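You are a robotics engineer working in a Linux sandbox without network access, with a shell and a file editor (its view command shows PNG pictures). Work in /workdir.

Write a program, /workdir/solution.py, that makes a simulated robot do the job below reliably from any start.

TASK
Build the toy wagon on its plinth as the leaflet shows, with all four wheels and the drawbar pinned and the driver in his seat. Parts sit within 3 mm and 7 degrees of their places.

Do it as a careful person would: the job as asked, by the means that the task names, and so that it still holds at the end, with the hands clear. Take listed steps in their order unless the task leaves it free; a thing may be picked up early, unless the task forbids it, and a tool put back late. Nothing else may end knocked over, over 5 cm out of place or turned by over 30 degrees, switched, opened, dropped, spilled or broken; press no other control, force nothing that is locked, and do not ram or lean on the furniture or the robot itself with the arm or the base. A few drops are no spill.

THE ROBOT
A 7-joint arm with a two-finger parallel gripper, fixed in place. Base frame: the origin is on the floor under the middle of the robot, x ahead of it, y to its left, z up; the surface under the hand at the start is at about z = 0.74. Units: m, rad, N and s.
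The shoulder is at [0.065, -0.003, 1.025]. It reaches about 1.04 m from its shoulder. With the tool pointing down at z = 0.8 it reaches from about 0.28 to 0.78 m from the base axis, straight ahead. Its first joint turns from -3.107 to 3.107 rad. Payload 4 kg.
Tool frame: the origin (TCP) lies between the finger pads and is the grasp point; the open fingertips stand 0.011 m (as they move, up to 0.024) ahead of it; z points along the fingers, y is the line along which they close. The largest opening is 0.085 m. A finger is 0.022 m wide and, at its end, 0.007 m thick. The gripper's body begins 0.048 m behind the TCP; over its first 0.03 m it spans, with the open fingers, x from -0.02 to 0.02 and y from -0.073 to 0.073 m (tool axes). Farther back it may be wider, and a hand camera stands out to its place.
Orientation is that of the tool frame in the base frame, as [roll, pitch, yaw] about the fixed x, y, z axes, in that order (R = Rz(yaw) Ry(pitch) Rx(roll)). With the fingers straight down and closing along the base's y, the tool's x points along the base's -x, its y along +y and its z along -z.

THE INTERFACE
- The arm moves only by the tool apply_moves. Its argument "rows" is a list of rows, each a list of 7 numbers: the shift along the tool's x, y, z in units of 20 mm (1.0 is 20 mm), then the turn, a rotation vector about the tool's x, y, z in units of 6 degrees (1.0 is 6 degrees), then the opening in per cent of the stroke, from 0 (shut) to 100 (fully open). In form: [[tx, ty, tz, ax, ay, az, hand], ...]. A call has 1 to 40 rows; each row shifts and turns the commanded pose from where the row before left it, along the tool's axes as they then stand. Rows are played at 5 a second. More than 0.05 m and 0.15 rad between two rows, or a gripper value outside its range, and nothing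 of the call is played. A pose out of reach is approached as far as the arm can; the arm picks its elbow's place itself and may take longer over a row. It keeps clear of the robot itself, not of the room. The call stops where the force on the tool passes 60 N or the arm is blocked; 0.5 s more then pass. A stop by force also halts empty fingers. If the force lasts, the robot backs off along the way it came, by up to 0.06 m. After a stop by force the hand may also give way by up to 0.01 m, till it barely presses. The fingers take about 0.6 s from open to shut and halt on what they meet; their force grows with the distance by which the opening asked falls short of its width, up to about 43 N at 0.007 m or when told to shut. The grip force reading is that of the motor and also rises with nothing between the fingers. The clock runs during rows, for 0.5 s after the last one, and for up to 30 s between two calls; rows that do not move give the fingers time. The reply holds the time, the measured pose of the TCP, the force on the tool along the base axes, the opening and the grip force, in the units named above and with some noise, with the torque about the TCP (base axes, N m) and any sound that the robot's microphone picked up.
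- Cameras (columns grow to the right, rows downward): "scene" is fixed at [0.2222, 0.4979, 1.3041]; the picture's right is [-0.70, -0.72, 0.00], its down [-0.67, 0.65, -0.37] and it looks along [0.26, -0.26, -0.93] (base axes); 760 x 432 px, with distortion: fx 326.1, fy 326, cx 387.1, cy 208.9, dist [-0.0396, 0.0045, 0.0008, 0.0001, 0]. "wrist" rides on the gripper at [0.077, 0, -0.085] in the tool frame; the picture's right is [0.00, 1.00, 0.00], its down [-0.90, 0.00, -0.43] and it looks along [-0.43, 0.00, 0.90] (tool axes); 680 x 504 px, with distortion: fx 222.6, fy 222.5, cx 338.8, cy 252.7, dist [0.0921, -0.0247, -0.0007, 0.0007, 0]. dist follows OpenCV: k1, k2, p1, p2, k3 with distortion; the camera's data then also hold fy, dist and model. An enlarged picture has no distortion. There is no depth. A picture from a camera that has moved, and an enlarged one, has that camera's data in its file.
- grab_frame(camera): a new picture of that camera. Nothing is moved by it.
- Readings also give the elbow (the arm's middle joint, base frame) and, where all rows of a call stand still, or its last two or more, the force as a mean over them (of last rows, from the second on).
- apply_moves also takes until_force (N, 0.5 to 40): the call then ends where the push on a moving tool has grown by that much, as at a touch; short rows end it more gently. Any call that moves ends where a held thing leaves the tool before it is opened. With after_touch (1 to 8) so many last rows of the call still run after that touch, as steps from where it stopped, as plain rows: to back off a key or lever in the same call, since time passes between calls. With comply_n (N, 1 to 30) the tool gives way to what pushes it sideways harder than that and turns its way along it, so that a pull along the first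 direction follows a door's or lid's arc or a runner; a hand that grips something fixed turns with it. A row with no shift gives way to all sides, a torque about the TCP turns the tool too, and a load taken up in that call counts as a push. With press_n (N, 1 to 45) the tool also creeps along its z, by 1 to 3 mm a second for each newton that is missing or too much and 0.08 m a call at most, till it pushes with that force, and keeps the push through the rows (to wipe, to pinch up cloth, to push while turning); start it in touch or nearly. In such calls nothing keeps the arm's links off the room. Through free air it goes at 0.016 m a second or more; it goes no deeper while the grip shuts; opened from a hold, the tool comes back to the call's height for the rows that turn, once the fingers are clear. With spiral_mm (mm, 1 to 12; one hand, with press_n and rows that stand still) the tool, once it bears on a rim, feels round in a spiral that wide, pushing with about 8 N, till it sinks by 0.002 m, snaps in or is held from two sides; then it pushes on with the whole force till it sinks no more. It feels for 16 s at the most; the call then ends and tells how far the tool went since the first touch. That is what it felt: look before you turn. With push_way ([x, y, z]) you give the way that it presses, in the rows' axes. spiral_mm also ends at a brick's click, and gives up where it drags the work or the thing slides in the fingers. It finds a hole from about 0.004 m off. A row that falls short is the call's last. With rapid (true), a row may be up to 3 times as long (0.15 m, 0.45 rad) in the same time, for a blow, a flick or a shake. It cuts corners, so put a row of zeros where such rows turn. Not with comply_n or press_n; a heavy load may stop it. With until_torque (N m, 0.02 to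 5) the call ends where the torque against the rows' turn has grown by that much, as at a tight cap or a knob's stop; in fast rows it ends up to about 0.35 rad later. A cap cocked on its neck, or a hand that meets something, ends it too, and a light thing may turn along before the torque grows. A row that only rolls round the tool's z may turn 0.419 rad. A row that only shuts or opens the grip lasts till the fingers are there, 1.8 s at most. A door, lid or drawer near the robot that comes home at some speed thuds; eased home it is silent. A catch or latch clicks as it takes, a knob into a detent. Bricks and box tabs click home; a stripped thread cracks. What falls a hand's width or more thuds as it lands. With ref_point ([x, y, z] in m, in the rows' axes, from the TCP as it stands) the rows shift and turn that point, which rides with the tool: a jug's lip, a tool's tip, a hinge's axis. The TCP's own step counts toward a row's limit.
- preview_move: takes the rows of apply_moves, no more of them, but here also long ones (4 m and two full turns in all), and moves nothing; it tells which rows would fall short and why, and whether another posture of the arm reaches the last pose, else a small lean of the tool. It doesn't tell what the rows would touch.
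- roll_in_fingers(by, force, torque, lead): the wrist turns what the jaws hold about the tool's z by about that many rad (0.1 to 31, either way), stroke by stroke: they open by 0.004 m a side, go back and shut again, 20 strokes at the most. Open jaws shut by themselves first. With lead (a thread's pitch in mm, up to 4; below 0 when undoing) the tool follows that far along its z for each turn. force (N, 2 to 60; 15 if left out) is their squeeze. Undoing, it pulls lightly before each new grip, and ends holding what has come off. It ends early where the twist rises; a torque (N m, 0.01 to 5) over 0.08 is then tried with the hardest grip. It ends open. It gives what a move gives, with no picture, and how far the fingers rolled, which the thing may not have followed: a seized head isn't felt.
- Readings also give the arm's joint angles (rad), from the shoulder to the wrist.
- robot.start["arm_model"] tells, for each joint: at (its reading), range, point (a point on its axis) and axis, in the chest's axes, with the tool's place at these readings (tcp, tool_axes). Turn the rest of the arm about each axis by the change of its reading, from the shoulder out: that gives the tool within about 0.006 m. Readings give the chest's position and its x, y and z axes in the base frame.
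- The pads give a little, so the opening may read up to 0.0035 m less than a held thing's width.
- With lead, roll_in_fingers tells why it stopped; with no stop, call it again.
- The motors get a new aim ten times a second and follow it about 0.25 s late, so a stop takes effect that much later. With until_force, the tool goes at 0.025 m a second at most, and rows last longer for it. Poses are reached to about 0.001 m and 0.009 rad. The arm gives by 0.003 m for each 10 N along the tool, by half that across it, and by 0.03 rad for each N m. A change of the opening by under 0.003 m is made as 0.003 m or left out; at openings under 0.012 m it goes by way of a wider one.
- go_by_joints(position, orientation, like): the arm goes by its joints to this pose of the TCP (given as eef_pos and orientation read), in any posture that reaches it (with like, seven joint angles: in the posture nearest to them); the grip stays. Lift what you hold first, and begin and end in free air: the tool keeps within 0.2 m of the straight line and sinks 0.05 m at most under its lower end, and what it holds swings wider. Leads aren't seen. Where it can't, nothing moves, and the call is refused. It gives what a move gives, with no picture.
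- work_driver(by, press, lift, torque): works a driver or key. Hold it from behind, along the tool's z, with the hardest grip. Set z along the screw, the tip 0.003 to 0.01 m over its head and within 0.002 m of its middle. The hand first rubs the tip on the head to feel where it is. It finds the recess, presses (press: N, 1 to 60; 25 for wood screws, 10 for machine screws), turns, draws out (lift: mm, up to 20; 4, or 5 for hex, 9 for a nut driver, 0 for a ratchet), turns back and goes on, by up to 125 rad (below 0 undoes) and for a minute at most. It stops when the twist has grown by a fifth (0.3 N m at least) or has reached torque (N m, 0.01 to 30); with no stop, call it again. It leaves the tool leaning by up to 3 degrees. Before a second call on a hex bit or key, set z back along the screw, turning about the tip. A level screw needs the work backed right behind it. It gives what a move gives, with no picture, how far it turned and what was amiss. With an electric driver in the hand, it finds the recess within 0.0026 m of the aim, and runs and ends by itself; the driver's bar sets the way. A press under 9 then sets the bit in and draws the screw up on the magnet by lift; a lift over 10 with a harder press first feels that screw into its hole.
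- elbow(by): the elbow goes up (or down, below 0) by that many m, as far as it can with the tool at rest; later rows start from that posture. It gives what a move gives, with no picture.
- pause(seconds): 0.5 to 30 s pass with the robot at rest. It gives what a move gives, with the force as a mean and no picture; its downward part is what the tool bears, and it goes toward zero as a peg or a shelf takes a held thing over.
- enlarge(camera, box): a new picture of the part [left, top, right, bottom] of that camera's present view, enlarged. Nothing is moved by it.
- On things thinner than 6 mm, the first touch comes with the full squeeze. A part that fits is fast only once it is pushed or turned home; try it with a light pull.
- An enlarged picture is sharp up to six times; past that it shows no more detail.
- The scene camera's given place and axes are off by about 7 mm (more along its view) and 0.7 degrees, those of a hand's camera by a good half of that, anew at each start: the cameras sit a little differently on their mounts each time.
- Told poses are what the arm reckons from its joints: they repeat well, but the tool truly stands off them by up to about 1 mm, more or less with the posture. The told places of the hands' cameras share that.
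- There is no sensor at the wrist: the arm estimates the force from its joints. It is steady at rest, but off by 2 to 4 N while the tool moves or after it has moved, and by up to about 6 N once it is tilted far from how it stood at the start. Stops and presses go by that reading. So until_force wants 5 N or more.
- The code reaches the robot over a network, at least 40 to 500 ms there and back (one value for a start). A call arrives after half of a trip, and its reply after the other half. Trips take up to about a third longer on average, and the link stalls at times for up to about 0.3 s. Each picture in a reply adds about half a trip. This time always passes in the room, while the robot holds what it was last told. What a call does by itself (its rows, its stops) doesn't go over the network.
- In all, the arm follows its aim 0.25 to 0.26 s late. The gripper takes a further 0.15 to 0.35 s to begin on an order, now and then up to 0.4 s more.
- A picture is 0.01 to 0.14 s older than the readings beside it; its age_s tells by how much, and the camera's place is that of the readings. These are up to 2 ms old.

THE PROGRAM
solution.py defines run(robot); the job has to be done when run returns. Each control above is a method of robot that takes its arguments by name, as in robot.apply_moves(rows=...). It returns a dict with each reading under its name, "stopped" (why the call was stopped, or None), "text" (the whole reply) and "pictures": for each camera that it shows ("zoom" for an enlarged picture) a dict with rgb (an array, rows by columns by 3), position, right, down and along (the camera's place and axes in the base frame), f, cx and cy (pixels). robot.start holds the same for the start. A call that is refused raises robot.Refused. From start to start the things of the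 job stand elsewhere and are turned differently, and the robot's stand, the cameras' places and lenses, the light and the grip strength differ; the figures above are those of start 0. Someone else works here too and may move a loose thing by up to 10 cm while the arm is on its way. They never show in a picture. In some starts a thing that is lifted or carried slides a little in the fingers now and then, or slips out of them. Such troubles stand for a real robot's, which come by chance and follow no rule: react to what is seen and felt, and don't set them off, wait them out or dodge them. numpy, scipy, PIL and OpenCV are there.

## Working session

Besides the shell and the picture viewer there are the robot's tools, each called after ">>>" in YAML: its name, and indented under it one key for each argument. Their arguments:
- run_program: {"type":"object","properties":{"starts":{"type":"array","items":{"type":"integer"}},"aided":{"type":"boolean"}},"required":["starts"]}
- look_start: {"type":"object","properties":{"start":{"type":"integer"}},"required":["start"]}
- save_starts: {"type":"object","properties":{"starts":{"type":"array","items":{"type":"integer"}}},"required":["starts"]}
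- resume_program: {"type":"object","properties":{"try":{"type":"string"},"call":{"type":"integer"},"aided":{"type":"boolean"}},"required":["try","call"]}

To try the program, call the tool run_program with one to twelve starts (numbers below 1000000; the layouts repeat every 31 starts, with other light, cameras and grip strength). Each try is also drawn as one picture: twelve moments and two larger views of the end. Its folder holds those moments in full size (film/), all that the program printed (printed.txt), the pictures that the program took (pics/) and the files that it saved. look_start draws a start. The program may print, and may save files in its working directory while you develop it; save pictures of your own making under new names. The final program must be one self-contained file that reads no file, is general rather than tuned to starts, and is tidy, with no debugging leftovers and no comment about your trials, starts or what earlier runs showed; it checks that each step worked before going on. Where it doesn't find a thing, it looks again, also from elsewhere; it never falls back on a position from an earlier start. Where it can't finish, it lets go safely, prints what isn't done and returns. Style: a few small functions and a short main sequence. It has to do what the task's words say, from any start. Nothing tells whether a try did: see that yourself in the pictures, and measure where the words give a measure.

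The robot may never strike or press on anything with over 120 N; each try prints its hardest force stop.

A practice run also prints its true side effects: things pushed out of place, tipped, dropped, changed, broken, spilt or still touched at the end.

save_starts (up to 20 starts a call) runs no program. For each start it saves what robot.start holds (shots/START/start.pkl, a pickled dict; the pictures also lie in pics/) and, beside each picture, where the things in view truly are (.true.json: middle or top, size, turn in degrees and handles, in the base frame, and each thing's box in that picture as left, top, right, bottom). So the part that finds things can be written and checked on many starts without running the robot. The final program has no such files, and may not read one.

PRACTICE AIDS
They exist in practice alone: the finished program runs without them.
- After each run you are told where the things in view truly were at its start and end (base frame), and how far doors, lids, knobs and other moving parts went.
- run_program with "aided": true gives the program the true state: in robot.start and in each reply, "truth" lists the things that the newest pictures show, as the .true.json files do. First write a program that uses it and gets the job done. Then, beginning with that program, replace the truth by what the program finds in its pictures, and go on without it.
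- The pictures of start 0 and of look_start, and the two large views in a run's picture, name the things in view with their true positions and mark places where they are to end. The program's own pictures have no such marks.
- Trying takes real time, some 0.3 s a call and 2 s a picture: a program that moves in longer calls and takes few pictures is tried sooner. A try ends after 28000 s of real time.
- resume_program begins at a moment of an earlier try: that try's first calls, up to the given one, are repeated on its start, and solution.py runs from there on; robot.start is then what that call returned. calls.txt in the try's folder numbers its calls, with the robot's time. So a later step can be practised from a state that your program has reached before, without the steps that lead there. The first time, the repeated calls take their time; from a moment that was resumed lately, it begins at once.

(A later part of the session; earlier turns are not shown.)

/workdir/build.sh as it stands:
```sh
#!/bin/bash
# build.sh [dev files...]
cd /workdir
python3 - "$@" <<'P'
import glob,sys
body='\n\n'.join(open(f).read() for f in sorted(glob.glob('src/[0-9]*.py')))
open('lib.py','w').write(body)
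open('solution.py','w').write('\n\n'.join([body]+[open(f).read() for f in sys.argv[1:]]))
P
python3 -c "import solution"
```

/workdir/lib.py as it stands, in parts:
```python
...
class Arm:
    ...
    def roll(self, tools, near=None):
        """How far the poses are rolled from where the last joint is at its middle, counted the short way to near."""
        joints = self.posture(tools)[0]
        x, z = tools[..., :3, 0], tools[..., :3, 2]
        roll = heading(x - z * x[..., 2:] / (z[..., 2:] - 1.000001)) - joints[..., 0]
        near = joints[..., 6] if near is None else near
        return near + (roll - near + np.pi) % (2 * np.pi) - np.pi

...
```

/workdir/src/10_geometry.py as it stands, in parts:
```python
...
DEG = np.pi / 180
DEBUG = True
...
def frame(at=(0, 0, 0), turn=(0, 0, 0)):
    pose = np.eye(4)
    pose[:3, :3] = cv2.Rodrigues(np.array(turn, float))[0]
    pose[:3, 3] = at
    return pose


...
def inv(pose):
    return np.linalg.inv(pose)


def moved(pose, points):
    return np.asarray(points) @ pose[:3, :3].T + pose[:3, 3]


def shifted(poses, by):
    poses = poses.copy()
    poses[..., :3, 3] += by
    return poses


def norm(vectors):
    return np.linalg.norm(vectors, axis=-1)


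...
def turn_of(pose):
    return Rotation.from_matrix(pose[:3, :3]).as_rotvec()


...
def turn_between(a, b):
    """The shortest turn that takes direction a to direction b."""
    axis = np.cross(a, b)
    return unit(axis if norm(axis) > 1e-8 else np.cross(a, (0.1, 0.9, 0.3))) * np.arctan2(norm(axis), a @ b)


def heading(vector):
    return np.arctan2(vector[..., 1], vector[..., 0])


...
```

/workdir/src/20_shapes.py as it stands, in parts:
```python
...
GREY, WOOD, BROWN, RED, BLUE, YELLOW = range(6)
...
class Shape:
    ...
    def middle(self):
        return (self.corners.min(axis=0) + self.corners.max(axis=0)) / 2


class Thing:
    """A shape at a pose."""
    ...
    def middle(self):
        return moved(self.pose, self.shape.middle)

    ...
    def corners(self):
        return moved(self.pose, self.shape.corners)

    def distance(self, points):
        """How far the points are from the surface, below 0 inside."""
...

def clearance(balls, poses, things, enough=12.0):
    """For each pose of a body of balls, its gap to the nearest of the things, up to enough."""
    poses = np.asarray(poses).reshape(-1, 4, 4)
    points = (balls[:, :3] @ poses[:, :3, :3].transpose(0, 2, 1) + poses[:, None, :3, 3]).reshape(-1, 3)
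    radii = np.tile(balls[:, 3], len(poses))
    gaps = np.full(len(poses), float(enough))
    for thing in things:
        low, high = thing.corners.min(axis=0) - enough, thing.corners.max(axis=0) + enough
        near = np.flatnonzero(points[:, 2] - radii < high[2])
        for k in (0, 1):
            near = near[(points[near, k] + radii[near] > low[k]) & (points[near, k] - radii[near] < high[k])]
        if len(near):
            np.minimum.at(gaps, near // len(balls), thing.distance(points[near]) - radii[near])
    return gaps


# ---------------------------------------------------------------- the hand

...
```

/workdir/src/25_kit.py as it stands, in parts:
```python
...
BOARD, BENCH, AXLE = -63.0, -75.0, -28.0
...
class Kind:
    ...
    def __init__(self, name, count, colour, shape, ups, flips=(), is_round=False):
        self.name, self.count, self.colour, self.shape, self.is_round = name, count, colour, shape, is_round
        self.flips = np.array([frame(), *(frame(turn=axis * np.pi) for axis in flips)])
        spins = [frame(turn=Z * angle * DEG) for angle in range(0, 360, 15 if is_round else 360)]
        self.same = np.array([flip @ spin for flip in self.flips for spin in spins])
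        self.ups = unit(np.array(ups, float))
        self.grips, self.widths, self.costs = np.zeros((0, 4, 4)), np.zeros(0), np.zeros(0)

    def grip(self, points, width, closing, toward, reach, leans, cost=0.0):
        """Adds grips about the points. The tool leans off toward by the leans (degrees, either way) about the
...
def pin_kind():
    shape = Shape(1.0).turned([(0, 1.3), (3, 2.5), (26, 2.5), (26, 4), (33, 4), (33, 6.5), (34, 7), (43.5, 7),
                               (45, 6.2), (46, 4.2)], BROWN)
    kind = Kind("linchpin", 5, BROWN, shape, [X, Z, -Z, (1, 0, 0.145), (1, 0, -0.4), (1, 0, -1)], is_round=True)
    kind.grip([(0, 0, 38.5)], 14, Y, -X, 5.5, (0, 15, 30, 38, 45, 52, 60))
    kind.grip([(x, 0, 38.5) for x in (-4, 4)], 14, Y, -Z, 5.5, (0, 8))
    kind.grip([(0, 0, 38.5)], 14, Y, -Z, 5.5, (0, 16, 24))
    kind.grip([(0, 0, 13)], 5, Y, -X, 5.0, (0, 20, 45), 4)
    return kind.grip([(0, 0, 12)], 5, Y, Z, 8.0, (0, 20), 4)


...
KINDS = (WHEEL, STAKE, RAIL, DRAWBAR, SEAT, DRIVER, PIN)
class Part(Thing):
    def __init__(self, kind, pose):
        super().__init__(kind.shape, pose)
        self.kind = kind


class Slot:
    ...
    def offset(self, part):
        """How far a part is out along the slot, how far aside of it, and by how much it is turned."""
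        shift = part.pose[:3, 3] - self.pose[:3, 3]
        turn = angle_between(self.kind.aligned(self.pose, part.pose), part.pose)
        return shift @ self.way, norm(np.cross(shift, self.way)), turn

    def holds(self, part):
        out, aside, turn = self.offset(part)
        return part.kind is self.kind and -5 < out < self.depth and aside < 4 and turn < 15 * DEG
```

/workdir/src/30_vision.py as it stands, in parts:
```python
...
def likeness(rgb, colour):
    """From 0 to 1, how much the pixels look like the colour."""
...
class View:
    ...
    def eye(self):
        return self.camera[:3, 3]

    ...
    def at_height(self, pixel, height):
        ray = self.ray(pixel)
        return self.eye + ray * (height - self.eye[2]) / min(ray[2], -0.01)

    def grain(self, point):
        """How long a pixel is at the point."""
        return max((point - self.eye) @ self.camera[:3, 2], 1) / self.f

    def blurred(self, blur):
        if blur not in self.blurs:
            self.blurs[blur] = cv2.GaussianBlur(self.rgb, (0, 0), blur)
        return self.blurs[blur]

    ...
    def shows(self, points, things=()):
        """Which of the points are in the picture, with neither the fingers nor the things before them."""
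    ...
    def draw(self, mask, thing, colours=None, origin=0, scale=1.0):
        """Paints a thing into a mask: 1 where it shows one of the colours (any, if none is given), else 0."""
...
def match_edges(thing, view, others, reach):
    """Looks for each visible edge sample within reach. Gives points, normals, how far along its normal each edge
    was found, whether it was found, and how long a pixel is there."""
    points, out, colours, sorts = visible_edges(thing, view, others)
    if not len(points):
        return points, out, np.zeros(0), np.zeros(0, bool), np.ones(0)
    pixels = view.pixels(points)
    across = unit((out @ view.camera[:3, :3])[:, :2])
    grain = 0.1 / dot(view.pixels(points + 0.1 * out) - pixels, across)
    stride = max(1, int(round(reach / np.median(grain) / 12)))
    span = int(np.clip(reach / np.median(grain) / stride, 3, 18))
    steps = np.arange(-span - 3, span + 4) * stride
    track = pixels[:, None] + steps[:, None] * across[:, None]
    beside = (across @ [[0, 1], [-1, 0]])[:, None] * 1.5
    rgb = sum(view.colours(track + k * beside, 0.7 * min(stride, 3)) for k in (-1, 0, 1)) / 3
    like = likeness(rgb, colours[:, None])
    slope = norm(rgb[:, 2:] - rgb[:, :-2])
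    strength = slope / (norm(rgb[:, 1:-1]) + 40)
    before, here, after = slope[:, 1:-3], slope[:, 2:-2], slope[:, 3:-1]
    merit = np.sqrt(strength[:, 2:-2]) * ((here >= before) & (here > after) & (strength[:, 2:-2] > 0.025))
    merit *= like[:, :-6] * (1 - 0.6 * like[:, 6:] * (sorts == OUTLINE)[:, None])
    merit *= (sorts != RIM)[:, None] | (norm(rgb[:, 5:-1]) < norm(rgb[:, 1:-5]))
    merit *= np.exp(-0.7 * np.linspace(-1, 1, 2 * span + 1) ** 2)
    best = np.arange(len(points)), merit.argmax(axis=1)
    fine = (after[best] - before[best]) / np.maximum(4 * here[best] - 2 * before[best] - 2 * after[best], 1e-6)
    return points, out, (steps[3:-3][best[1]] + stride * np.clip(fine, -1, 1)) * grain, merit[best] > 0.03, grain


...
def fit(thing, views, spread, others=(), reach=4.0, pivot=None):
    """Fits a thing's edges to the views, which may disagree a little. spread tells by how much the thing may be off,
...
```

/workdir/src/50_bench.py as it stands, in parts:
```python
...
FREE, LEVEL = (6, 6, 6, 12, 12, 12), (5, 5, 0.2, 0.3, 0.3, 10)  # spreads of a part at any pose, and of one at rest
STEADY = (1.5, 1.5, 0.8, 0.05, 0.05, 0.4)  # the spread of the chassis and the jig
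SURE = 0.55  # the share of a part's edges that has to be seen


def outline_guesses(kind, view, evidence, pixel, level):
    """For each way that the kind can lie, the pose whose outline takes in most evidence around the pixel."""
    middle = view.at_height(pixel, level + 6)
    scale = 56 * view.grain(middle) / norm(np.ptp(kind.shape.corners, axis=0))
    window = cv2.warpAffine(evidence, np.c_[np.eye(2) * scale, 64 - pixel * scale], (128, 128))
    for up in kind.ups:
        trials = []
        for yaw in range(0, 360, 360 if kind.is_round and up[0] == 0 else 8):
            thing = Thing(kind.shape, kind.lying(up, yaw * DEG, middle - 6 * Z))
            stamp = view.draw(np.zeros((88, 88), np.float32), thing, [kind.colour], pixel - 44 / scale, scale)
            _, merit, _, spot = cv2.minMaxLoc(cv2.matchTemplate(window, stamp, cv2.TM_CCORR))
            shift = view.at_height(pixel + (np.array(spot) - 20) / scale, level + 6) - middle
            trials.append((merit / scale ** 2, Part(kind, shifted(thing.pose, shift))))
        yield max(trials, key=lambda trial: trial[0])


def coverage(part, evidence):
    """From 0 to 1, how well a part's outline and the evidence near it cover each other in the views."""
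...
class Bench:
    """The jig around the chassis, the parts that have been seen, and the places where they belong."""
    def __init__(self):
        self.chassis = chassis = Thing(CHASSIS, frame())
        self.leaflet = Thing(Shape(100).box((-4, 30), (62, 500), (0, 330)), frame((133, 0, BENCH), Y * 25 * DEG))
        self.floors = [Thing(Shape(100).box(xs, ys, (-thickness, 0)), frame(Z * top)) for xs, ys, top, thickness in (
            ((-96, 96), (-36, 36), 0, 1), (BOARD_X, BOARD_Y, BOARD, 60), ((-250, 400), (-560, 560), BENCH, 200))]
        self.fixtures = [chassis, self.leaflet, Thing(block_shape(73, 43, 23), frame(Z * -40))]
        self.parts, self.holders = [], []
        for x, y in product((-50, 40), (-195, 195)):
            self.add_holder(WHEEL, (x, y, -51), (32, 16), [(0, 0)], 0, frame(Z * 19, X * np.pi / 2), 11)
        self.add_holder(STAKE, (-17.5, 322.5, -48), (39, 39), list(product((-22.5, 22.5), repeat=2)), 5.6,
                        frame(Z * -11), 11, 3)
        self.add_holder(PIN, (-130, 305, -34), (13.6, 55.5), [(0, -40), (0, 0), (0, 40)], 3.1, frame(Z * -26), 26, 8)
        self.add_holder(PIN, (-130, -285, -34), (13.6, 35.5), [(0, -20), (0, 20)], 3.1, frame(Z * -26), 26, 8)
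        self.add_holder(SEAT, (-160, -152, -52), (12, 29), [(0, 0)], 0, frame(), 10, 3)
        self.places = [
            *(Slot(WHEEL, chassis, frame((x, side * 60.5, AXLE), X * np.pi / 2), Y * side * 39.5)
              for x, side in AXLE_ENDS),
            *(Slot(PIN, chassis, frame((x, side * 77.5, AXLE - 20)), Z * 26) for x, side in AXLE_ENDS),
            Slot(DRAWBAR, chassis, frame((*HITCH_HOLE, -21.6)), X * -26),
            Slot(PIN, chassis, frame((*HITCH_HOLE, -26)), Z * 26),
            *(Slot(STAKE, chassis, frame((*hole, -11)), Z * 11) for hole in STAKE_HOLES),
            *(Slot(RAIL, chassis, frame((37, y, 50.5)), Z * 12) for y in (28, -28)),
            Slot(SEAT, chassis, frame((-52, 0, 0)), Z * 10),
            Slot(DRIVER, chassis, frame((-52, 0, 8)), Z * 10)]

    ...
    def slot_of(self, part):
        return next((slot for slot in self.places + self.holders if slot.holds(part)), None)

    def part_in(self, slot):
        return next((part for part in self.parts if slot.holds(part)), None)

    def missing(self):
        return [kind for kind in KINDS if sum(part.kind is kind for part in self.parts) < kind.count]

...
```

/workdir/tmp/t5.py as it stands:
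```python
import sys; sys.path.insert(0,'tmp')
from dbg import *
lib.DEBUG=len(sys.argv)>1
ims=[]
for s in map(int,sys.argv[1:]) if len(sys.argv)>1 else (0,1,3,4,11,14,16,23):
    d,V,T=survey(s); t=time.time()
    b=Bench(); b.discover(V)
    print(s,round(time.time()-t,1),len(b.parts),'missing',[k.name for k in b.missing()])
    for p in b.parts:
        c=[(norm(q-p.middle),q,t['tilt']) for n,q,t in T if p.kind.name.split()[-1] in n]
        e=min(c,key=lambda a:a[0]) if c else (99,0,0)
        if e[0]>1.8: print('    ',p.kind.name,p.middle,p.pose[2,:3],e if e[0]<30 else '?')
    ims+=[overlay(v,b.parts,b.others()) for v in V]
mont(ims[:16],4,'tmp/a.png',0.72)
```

```bash
cd /workdir && python3 - <<'E'
p='src/20_shapes.py'; s=open(p).read()
a=s.index('def clearance'); b=s.index('# ---------------------------------------------------------------- the hand')
s=s[:a]+'''def clearance(balls, poses, things, enough=12.0):
    """For each pose of a body of balls, its gap to the nearest of the things, up to enough."""
    poses = np.asarray(poses).reshape(-1, 4, 4)
    points = (balls[:, :3] @ poses[:, :3, :3].transpose(0, 2, 1) + poses[:, None, :3, 3]).reshape(-1, 3)
    radii = np.tile(balls[:, 3], len(poses))
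    gaps, feet, low_enough = np.full(len(poses), float(enough)), points[:, 2] - radii, np.arange(len(points))
    for thing in sorted(things, key=lambda thing: -thing.corners[:, 2].max()):
        low, high = thing.corners.min(axis=0) - enough, thing.corners.max(axis=0) + enough
        near = low_enough = low_enough[feet[low_enough] < high[2]]
        for k in (1, 0):
            near = near[np.abs(points[near, k] - (low[k] + high[k]) / 2) - radii[near] < (high[k] - low[k]) / 2]
        if len(near):
            np.minimum.at(gaps, near // len(balls), thing.distance(points[near]) - radii[near])
    return gaps


'''+s[b:]
open(p,'w').write(s)

p='src/30_vision.py'; s=open(p).read()
s=s.replace('''    merit *= like[:, :-6] *''','''    merit *= norm(rgb[:, 6:] - rgb[:, :-6]) > 0.05 * (norm(rgb[:, 3:-3]) + 40)
    merit *= like[:, :-6] *''')
open(p,'w').write(s)

p='src/25_kit.py'; s=open(p).read()
s=s.replace('''        super().__init__(kind.shape, pose)
        self.kind = kind
''','''        super().__init__(kind.shape, pose)
        self.kind, self.score = kind, 1.0
''')
s=s.replace('''    kind.grip([(x, 0, 38.5) for x in (-4, 4)], 14, Y, -Z, 5.5, (0, 8))
''','''    kind.grip([(0, 0, 32), (0, 0, 45)], 14, Y, -X, 5.5, (0,), 1)
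    kind.grip([(x, 0, 38.5) for x in (-4, 4)], 14, Y, -Z, 5.5, (0, 8))
    kind.grip([(0, y, 23) for y in (-6, 0, 6)], 46, Z, -X, 5.5, (0, 20), 8)
''')
open(p,'w').write(s)

p='src/50_bench.py'; s=open(p).read()
a=s.index('    def missing(')
s=s[:a]+'''    def is_filled(self, slot):
        part = self.part_in(slot)
        return part is not None and np.all(np.abs(slot.offset(part)) < (2.0, 2.0, 6 * DEG))

    def missing(self):
        return [kind for kind in KINDS if sum(part.kind is kind for part in self.parts) < kind.count]

    def evidence(self, view, colour):
        """1 where the view shows the colour and nothing known accounts for it, 0 where it can't tell, else -1."""
        rgb = view.blurred(1.0)
        like, (covered, owned) = likeness(rgb, colour), np.zeros((2, *rgb.shape[:2]), np.uint8)
        deck, board, bench = self.floors
        if colour == BROWN:
            around = cv2.morphologyEx(rgb[..., 1], cv2.MORPH_CLOSE, square(22 * view.f / (view.eye[2] - BOARD)))
            like = np.minimum(like, np.clip((1 - rgb[..., 1] / (around + 1)) / 0.22, 0, 1))
        if colour == WOOD:
            view.draw(view.draw(owned, bench), board, ())
        alike = (WOOD, BROWN, RED, BLUE, YELLOW) if colour in (WOOD, BROWN) else (colour,)
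        if WOOD in alike:
            view.draw(view.draw(owned, self.chassis), deck, None if colour == WOOD else ())
        for thing in (self.leaflet, view.fingers, *(part for part in self.parts if part.kind.colour in alike)):
            view.draw(owned, thing)
        for thing in self.others():
            view.draw(covered, thing)
        return np.float32(np.maximum(2 * like - 1, covered - 1.0) * (cv2.dilate(owned, square(3 + view.f / 90)) == 0))

    def patches(self, view, evidence):
        """The middles of the patches of evidence that are about as large as a part, with the levels under them."""
        _, _, stats, centres = cv2.connectedComponentsWithStats(
            cv2.morphologyEx(np.uint8(evidence > 0.2), cv2.MORPH_OPEN, square(2 + view.f / 300)))
        for area, pixel in sorted(zip(stats[1:, 4], centres[1:]), key=lambda patch: -patch[0])[:12]:
            points = np.array([view.at_height(pixel, floor.pose[2, 3] + 6) for floor in self.floors])
            levels = [floor.pose[2, 3] for floor, point in zip(self.floors, points) if floor.distance([point]) < 35]
            if self.floors[1].distance([points[1] - 36 * Z]) < -20:
                levels.remove(BENCH)
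            if levels and 70 < area * view.grain(points[1]) ** 2 < 12000:
                yield pixel, levels

    def identify(self, colour, evidence, view, pixel, levels):
        """The part that explains a patch best in all views."""
        guesses = [guess for kind, level in product(KINDS, levels) if kind.colour == colour
                   for guess in outline_guesses(kind, view, evidence[view], pixel, level)]
        guesses = sorted((guess for guess in guesses if self.misfit(guess[1]) < 9), key=lambda guess: -guess[0])
        parts = [part for merit, part in guesses[:10] if merit > 0.7 * guesses[0][0]]
        for part in parts:
            part.score = self.measure(part, list(evidence)) * coverage(part, evidence)
            part.score /= 1 + (self.misfit(part) / 5) ** 4
        return max(parts, key=lambda part: part.score, default=None)

    def misfit(self, part):
        """How far a part would float above, or sink into, what is around it."""
        return abs(clearance(part.shape.balls, part.pose, self.others(part) + self.floors)[0])

    def measure(self, part, views):
        """Fits a loose part to views from several places, level with what it lies on if that fits too."""
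        others = self.others(part)
        part.pose, score = fit(part, views, FREE if len(views) > 1 else LEVEL, others, reach=5)
        rested = self.rested(part)
        if rested is not None:
            pose, level_score = fit(Thing(part.shape, rested), views, LEVEL, others, reach=2)
            if level_score > 0.85 * score:
                part.pose, score = pose, max(score, level_score)
        return score

    def rested(self, part):
        """The part's pose set right onto a floor, or None if it doesn't seem to rest on one."""
        up, kind = part.pose[2, :3], part.kind
        turns = [frame(turn=Z * heading(up) * kind.is_round) @ flip for flip in kind.flips]
        nearest = max(np.vstack([moved(turn, kind.ups) for turn in turns]), key=up.dot)
        pose = frame(part.middle, turn_between(part.pose[:3, :3] @ nearest, Z)) @ shifted(part.pose, -part.middle)
        foot = Thing(part.shape, pose).corners[:, 2].min()
        level = min((floor.pose[2, 3] for floor in self.floors), key=lambda top: abs(top - foot))
        return shifted(pose, Z * (level - foot)) if nearest @ up > np.cos(5 * DEG) and abs(level - foot) < 2.5 else None

    def refit(self, host, views):
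        """Fits the chassis or a holder as the views show it, and takes along what it holds."""
        pose, score = fit(Thing(host.shape, self.homes[host]), views, STEADY, self.others(host), 3.5, self.homes[host])
        if DEBUG: print('   host', (pose - self.homes[host])[:3, 3].round(1), round(turn_of(pose)[2] / DEG, 2), round(score, 2))
        if score > 0.4:
            for part in [self.part_in(slot) for slot in self.places + self.holders if slot.host is host]:
                if part is not None:
                    part.pose = pose @ inv(host.pose) @ part.pose
            host.pose = pose
        return score > 0.4

    def examine(self, slot, views):
        """Notes whether the views show a part in the slot, and how deep it sits."""
        self.parts = [part for part in self.parts if not slot.holds(part)]
        spread, fits = np.r_[0.4 + 3 * np.abs(slot.way), 2, 2, 2], []
        for out in np.arange(0, slot.depth - 3, 6.0):
            part = Part(slot.kind, shifted(slot.pose, slot.way * out))
            part.pose, part.score = fit(part, views, spread, self.others(), reach=3)
            fits.append(part)
            if part.score > 0.75:
                break
        part = max(fits, key=lambda part: part.score)
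        if DEBUG: print('   examine', slot.kind.name, slot.pose[:3, 3].round(), np.round(np.array(slot.offset(part)) / (1, 1, DEG), 1), round(part.score, 2))
        if part.score > SURE and slot.holds(part):
            self.parts.append(part)

    def track(self, views):
        """Follows the loose parts that the views take in, and forgets those that are no longer where they were."""
        for part in [part for part in self.parts if not self.slot_of(part)]:
            others = self.others(part)
            if any(view.shows(part.corners, others).mean() > 0.6 for view in views):
                part.pose, score = fit(part, views, LEVEL, others)
                if DEBUG: print('   track', part.kind.name, part.middle.round(1), round(score, 2))
                if score < SURE:
                    self.parts.remove(part)

    def discover(self, views):
        """Adds the loose parts that the views show. Gives those that are in doubt, the likeliest first."""
        doubts = []
        for colour in (RED, BLUE, YELLOW, BROWN, WOOD):
            evidence = {view: self.evidence(view, colour) for view in views}
            for view in views:
                tried = [(-99, -99)]
                while patch := next((p for p in self.patches(view, evidence[view]) if norm(p[0] - tried).min() > 3), None):
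                    tried.append(patch[0])
                    part = self.identify(colour, evidence, view, *patch)
                    if DEBUG and part: print('   blob', part.kind.name, part.middle.round(1), part.pose[2, :3].round(2), round(part.score, 2))
                    if part is not None and part.score > (0.45 if part.kind in self.missing() else 0.6):
                        self.parts.append(part)
                        evidence = {each: self.evidence(each, colour) for each in views}
                    elif part is not None:
                        doubts.append(part)
        return sorted(doubts, key=lambda part: -part.score)
'''
s=s.replace('''        self.places = [
''','''        self.homes = {fixture: fixture.pose for fixture in self.fixtures}
        self.places = [
''')
s=s.replace('''def outline_guesses(kind, view, evidence, pixel, level):
    """For each way that the kind can lie, the pose whose outline takes in most evidence around the pixel."""''','''def square(size):
    return np.ones((int(size) | 1,) * 2, np.uint8)


def outline_guesses(kind, view, evidence, pixel, level):
    """For each way that the kind can lie, the poses whose outlines take in most evidence around the pixel."""''')
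s=s.replace('''        yield max(trials, key=lambda trial: trial[0])
''','''        merits = np.array([trial[0] for trial in trials])
        peaks = np.all([merits >= np.roll(merits, k) for k in range(-6, 7)], axis=0)
        yield from (trials[k] for k in np.flatnonzero(peaks))
''')
s=s.replace('SURE = 0.55','SURE = 0.5')
open(p,'w').write(s)
s=open('tmp/t5.py').read()
s=s.replace("b=Bench(); b.discover(V)","b=Bench(); [b.refit(h,V) for h in {sl.host for sl in b.holders}]; [b.examine(sl,V) for sl in b.holders]; b.discover(V)").replace('e[0]>1.8','e[0]>3')
open('tmp/t5.py','w').write(s)
E
./build.sh; python3 tmp/t5.py 0 1 3 4 11 14 16 23 | sed 's/np.float64//; s/array//' | awk '/blob/ {if ($NF<0.6) print; next} /host/ {if ($NF<0.55) print; next} /examine (wheel|stake)/ {if ($NF<0.65) print; next} /examine/ {if ($NF>0.25) print; next} {print}'
```

```text
   host [-0.3 -0.3  0.6] 0.03 0.48
   host [-0.1  0.5  0.1] -0.15 0.48
   blob drawbar [-194.6  347.8  -58. ] [ 0. -0.  1.] 0.59
   blob driver [  43.7 -404.3  -40. ] [-0. -0.  1.] 0.51
   blob stake [ 115.8 -240.8  -59.6] [ 0.99 -0.01 -0.12] 0.15
   blob stake [-265.4   63.5  -70.7] [ 0.99  0.   -0.17] 0.07
   blob stake [-236.1  -22.4  -58.7] [ 0.99 -0.01  0.15] 0.0
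   blob stake [-268.8  218.8  -67.5] [ 1.   -0.08 -0.  ] 0.02
   blob stake [ 115.  -211.2  -58.1] [ 1.    0.02 -0.09] 0.2
   blob stake [113.8 108.3 -55.6] [ 1.   -0.01 -0.  ] 0.26
   blob stake [-261.4  406.2  -78.1] [ 0.99  0.01 -0.12] 0.13
   blob stake [114.9 192.9 -58.4] [ 1.    0.02 -0.02] 0.29
   blob stake [ 111.9 -155.8  -49.6] [ 0.98 -0.01  0.2 ] 0.24
   blob stake [-252.2  250.3  -67.6] [ 1.   -0.01 -0.  ] 0.09
   blob stake [117.9 240.2 -64.8] [ 1.    0.04 -0.01] 0.14
   blob stake [-251.4  449.7  -65.7] [ 0.98 -0.03  0.17] 0.16
   blob stake [-242.5  384.1  -58.3] [ 0.89  0.07 -0.46] 0.06
0 18.0 18 missing []
     driver [  43.67 -404.25  -39.97] [-0. -0.  1.] ?
   host [-1.   0.2  0.2] -0.18 0.54
   host [1. 0. 1.] -0.05 0.44
   host [1.2 0.7 0.4] -0.06 0.38
   host [-0.3  0.4 -0.4] -0.12 0.33
   blob linchpin [ 119.8 -110.8  -61.6] [ 0.73  0.01 -0.68] 0.06
   blob linchpin [ 143.9 -239.8  -62.6] [ 0.99  0.01 -0.14] 0.17
   blob linchpin [109.4  39.  -56.1] [ 1.   -0.04  0.  ] 0.02
   blob linchpin [-237.2  336.5  -64.2] [ 1.   -0.01 -0.08] 0.3
   blob linchpin [118.1 -89.6 -48.4] [ 0.73  0.05 -0.68] 0.03
   blob linchpin [-26.8 -24.2   0.5] [1.   0.03 0.02] 0.05
   blob linchpin [-69.6  -8.5   5.7] [0.97 0.02 0.24] 0.26
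   blob linchpin [-226.   358.   -46.9] [ 0.79 -0.14 -0.59] 0.3
   blob linchpin [-231.   362.1  -57.7] [ 0.99 -0.03  0.14] 0.28
   blob stake [ 115.8 -189.3  -60.5] [ 1.   -0.   -0.02] 0.13
   blob stake [ 115.9 -201.5  -59.2] [ 0.99 -0.06 -0.15] 0.1
   blob stake [115.1 107.3 -55.6] [ 1.    0.03 -0.  ] 0.28
   blob stake [120.7 257.  -67.5] [ 0.99  0.12 -0.  ] 0.26
   blob stake [121.1  84.3 -67.6] [ 1.   -0.03 -0.  ] 0.19
   blob stake [ 114.3 -104.7  -52.4] [ 1.   -0.    0.01] 0.13
1 28.7 18 missing []
   host [-1.4 -0.   0.3] -0.14 0.51
   host [ 0.8 -0.8  0.9] -0.03 0.5
   host [ 1.  -0.5 -0.1] -0.07 0.42
   host [ 0.2 -0.3  0.1] -0.06 0.41
   host [-0.9 -0.2  0.3] -0.02 0.5
   blob driver [-116.3 -167.2  -36.4] [-0. -0.  1.] 0.51
   blob linchpin [-94.7 285.3 -56.1] [1.   0.02 0.  ] 0.51
   blob linchpin [-244.2   14.6  -57.4] [ 0.82  0.08 -0.56] 0.03
   blob linchpin [-254.3 -125.7  -73.9] [0.98 0.03 0.18] 0.29
   blob stake [121.2 191.2 -67.6] [1.   0.08 0.  ] 0.24
   blob stake [114.6 -97.8 -55.7] [0.99 0.03 0.11] 0.21
   blob stake [-247.3   -0.7  -67.7] [ 1. -0. -0.] 0.07
   blob stake [ 113.9 -188.2  -58. ] [ 0.99 -0.07 -0.13] 0.22
   blob stake [113.5 102.5 -52.6] [ 1.    0.02 -0.04] 0.29
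   blob stake [ 115.9 -360.7  -67.6] [ 1.   -0.09  0.  ] 0.08
   blob stake [-244.1 -136.1  -67.6] [ 1. -0. -0.] 0.21
   blob stake [-245.2  -95.4  -66.6] [ 0.98  0.   -0.21] 0.23
   blob stake [ 113.9 -161.3  -55.6] [1.   0.01 0.  ] 0.23
   blob stake [ 116.  -365.   -67.6] [ 0.94  0.34 -0.  ] 0.08
   blob stake [-250.  -276.5  -64. ] [0.98 0.05 0.17] 0.15
   blob stake [-260.2 -402.4  -66.2] [ 0.99  0.   -0.15] 0.07
   blob stake [-231.7 -229.4  -55.6] [ 0.99  0.02 -0.1 ] 0.03
3 22.5 18 missing []
     wheel [  38.73 -194.86  -34.73] [0. 1. 0.] ((3.300881726830877), ([  38.07, -195.62,  -31.58]), 90)
     wheel [ 40.81 194.6  -34.54] [-0.  1. -0.] ((3.0028445015717984), ([ 40.31, 194.5 , -31.58]), 90)
     seat [ -81.9  -385.18  -42.03] [ 0. -0.  1.] ?
     driver [-116.26 -167.15  -36.44] [-0. -0.  1.] ?
   host [ 0.4  0.6 -0.3] -0.09 0.49
   host [0.1 0.7 0.7] 0.1 0.45
   host [ 0.4  0.7 -0. ] -0.17 0.54
   host [0.2 1.2 0.1] -0.06 0.4
   host [0.4 1.2 0.2] -0.07 0.49
   blob linchpin [-184.9  286.1  -56. ] [ 1.    0.08 -0.  ] 0.57
   blob linchpin [-105.7  218.7  -56.1] [ 1.   -0.04 -0.  ] 0.55
   blob linchpin [-247.3 -309.2  -56.7] [ 0.62 -0.   -0.78] 0.44
   blob stake [116.1 143.8 -55.6] [1.   0.01 0.  ] 0.28
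   blob stake [114.2  40.7 -54.5] [ 0.99 -0.01  0.12] 0.26
   blob stake [114.6 390.1 -56.2] [ 0.98  0.03 -0.18] 0.26
   blob stake [119.  322.1 -66.6] [ 0.98 -0.04  0.19] 0.17
   blob stake [117.5 245.2 -63.5] [ 0.99  0.09 -0.1 ] 0.15
   blob stake [ 113.2 -158.5  -50.9] [0.99 0.04 0.14] 0.22
   blob stake [118.5 184.2 -64.9] [ 1.   -0.07 -0.03] 0.22
   blob stake [120.5  94.  -67.6] [ 1.   -0.01  0.  ] 0.35
   blob stake [113.7  99.3 -52.6] [1.   0.03 0.02] 0.32
   blob stake [118.4 371.4 -59.3] [ 1.    0.02 -0.02] 0.17
   blob stake [118.5 371.5 -59.6] [ 1.   -0.02 -0.02] 0.17
   blob stake [ 119.4 -340.2  -65.4] [ 0.99  0.01 -0.14] 0.19
   blob stake [115.3 -85.5 -55.6] [1.   0.01 0.  ] 0.24
   blob stake [ 112.  -184.7  -48.3] [0.99 0.   0.17] 0.19
   blob stake [-244.  -333.2  -75.9] [ 1.   -0.    0.03] 0.0
4 21.9 17 missing ['linchpin']
     driver [-184.89  -36.01  -36.53] [ 0. -0.  1.] ?
   host [2.3 0.5 0.1] 0.0 0.4
   host [1.7 0.  1. ] 0.01 0.45
   host [ 0.2  0.5 -0.1] -0.1 0.49
   host [ 0.7  0.4 -0.1] 0.21 0.34
   blob driver [  69.3 -133.5  -36.5] [0. 0. 1.] 0.52
   blob linchpin [-220.9  -90.   -56.1] [ 1.   -0.03 -0.  ] 0.58
   blob linchpin [-271.8   39.8  -77. ] [ 0.97 -0.03  0.23] 0.05
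   blob linchpin [-259.6   48.2  -66.9] [ 0.99 -0.01 -0.12] 0.04
   blob linchpin [-272.2   40.3  -76.9] [ 0.93 -0.07  0.35] 0.05
   blob linchpin [-228.6 -131.1  -61. ] [ 0.93  0.   -0.37] 0.54
   blob linchpin [-266.4   38.8  -68.1] [ 1.    0.01 -0.  ] 0.02
   blob linchpin [-263.6  -48.7  -67.6] [0.96 0.   0.27] 0.02
   blob stake [ 113.4 -240.8  -53.1] [ 1.    0.   -0.01] 0.29
   blob stake [-262.4   25.9  -67.6] [ 1.   -0.01  0.  ] 0.04
   blob stake [ 117.5 -194.5  -60.3] [0.99 0.06 0.09] 0.13
   blob stake [115.3 110.  -52.6] [ 0.98 -0.03  0.2 ] 0.22
   blob stake [-273.1   37.1  -67.9] [ 0.99 -0.05  0.1 ] 0.06
   blob stake [-170.   579.3  -61. ] [1.   0.06 0.  ] 0.0
11 20.3 18 missing []
     wheel [  40.1  -194.65  -33.11] [-0.    1.    0.01] ((3.3081369969513745), ([  37.31, -196.09,  -32.05]), 90)
     wheel [ 41.83 195.58 -34.11] [ 0.    1.   -0.01] ((3.1894321150197866), ([ 39.63, 194.54, -32.05]), 90)
     driver [  69.34 -133.45  -36.51] [0. 0. 1.] ?
   host [0.4 0.4 0.7] -0.02 0.52
   host [ 0.1  0.7 -0.5] 0.02 0.49
   blob linchpin [-242.6 -117.8  -52. ] [ 0.66  0.03 -0.75] 0.29
   blob linchpin [-239.2 -114.   -58.9] [ 0.91 -0.04  0.42] 0.15
   blob stake [ 115.4 -236.6  -55.6] [ 1.   -0.06  0.  ] 0.23
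   blob stake [-251.4   35.4  -67.6] [ 1.   -0.04  0.  ] 0.04
   blob stake [-278.3  -48.   -67.1] [ 1.   -0.01  0.1 ] 0.0
   blob stake [-266.5  222.2  -64.5] [1.   0.01 0.08] 0.01
   blob stake [ 118.2 -249.9  -64.4] [ 0.98 -0.   -0.18] 0.17
   blob stake [113.8 105.5 -55.6] [1. 0. 0.] 0.3
   blob stake [-236.4 -137.9  -56.6] [0.96 0.02 0.3 ] 0.11
   blob stake [-262.4  379.   -70.3] [ 0.98 -0.   -0.22] 0.03
   blob stake [ 113.1 -158.2  -52.2] [ 0.98 -0.07  0.17] 0.25
   blob stake [119.7  74.6 -67.6] [ 1.    0.02 -0.  ] 0.21
   blob stake [114.9 301.1 -55.6] [ 0.99 -0.03 -0.14] 0.27
   blob stake [119.4 189.3 -67.6] [1.   0.07 0.  ] 0.33
   blob stake [-257.2  250.5  -70.1] [0.99 0.02 0.13] 0.12
   blob stake [-238.4 -108.4  -55.6] [ 1.    0.02 -0.  ] 0.17
   blob stake [114.3 103.8 -55.6] [ 1. -0.  0.] 0.27
   blob stake [115.2 322.3 -55.6] [ 1.   -0.05  0.  ] 0.29
   blob stake [-256.6  453.5  -67.6] [ 1.  0. -0.] 0.1
   blob stake [-278.8  365.9  -67.6] [ 1.   -0.04 -0.  ] 0.05
14 24.1 17 missing ['linchpin']
     seat [-180.84   94.56  -42.09] [ 0. -0.  1.] ?
     driver [-180.47 -355.43  -36.54] [ 0. -0.  1.] ?
   host [-0.7  0.6  0.1] 0.03 0.34
   host [1.6 0.3 0.1] -0.03 0.51
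   host [ 0.  -0.1  0.5] 0.02 0.43
   host [-0.7  0.2  0.3] 0.1 0.52
   host [-0.1  0.9  0.3] -0.13 0.51
   blob drawbar [-160.7  -35.7  -58. ] [0. 0. 1.] 0.57
   blob driver [-174.3   72.2  -36.5] [ 0. -0.  1.] 0.52
   blob linchpin [ -87.1 -371.2  -56.1] [ 1.   -0.01  0.  ] 0.59
   blob linchpin [-133.1  418.3  -56.1] [ 1.   -0.06 -0.  ] 0.53
   blob linchpin [-142.8  398.5  -57.7] [ 0.99 -0.01  0.15] 0.54
   blob stake [ 114.3 -193.3  -58.7] [ 1.    0.03 -0.02] 0.21
   blob stake [ 113.4 -200.2  -58.7] [ 1.    0.09 -0.02] 0.19
   blob stake [115.9 108.9 -55.6] [ 1.   -0.02 -0.  ] 0.16
   blob stake [115.4 195.3 -55.6] [ 1.    0.05 -0.  ] 0.26
   blob stake [115.6 -97.7 -54.7] [ 0.99 -0.03  0.14] 0.15
16 14.3 18 missing []
     stake [-39.07 300.1  -25.34] [-0.   -0.01  1.  ] ((3.3139001174026737), ([-35.79, 299.69, -25.57]), 0)
     stake [-39.05 344.98 -24.77] [0.   0.01 1.  ] ((3.7111248189822956), ([-35.47, 344.38, -25.57]), 0)
     stake [  5.53 300.01 -24.69] [-0. -0.  1.] ((3.5347328652607217), ([  8.9 , 299.38, -25.57]), 0)
     stake [  5.53 344.8  -24.38] [0.   0.01 1.  ] ((3.9395457728000145), ([  9.22, 344.06, -25.57]), 0)
     linchpin [-133.15  418.29  -56.08] [ 1.   -0.06 -0.  ] ((3.5366675640239107), ([-129.78,  419.25,  -55.57]), 90)
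     linchpin [-142.84  398.5   -57.7 ] [ 0.99 -0.01  0.15] ((3.684534445307941), ([-139.3 ,  399.49,  -57.57]), 82)
   host [-1.1 -0.9  0.1] 0.02 0.45
   host [-0.7 -0.5 -0.2] 0.01 0.5
   host [-0.5 -0.3  0.3] -0.03 0.52
   host [-0.8 -0.4  0.1] 0.08 0.39
   blob driver [ -78.8 -299.3  -36.5] [ 0. -0.  1.] 0.55
   blob linchpin [-62.4 418.9 -57.7] [ 0.99 -0.    0.14] 0.55
   blob linchpin [-231.6  270.7  -56.1] [ 1.    0.01 -0.  ] 0.55
   blob stake [-269.    56.4  -68.8] [ 0.99 -0.02  0.15] 0.06
   blob stake [ 112.  -123.3  -50.5] [ 0.99 -0.02  0.11] 0.21
   blob stake [ 118.1 -382.3  -67.6] [ 1.   -0.07  0.  ] 0.14
   blob stake [-260.8  222.2  -62.2] [ 0.97  0.03 -0.24] 0.02
   blob stake [ 114.2 -114.2  -55.6] [ 1.   -0.02  0.  ] 0.23
   blob stake [112.9 142.  -56. ] [ 0.98 -0.11  0.16] 0.37
   blob stake [ 115.8 -364.   -62.5] [ 0.98 -0.01  0.19] 0.07
   blob stake [111.3 193.8 -51.8] [0.98 0.02 0.19] 0.4
   blob stake [-266.1  407.4  -69.1] [ 0.99 -0.02 -0.15] 0.05
   blob stake [ 112.5 -156.9  -52. ] [0.99 0.04 0.1 ] 0.24
   blob stake [112.6 195.1 -54.8] [ 0.99 -0.03 -0.15] 0.4
   blob stake [-252.1  454.6  -64.1] [ 1.    0.02 -0.08] 0.09
   blob stake [-239.5  407.1  -52.4] [ 1.   -0.01 -0.01] 0.08
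23 19.6 18 missing []
     seat [-203.64  -81.08  -41.97] [0. 0. 1.] ?
     driver [ -78.76 -299.3   -36.52] [ 0. -0.  1.] ?
```

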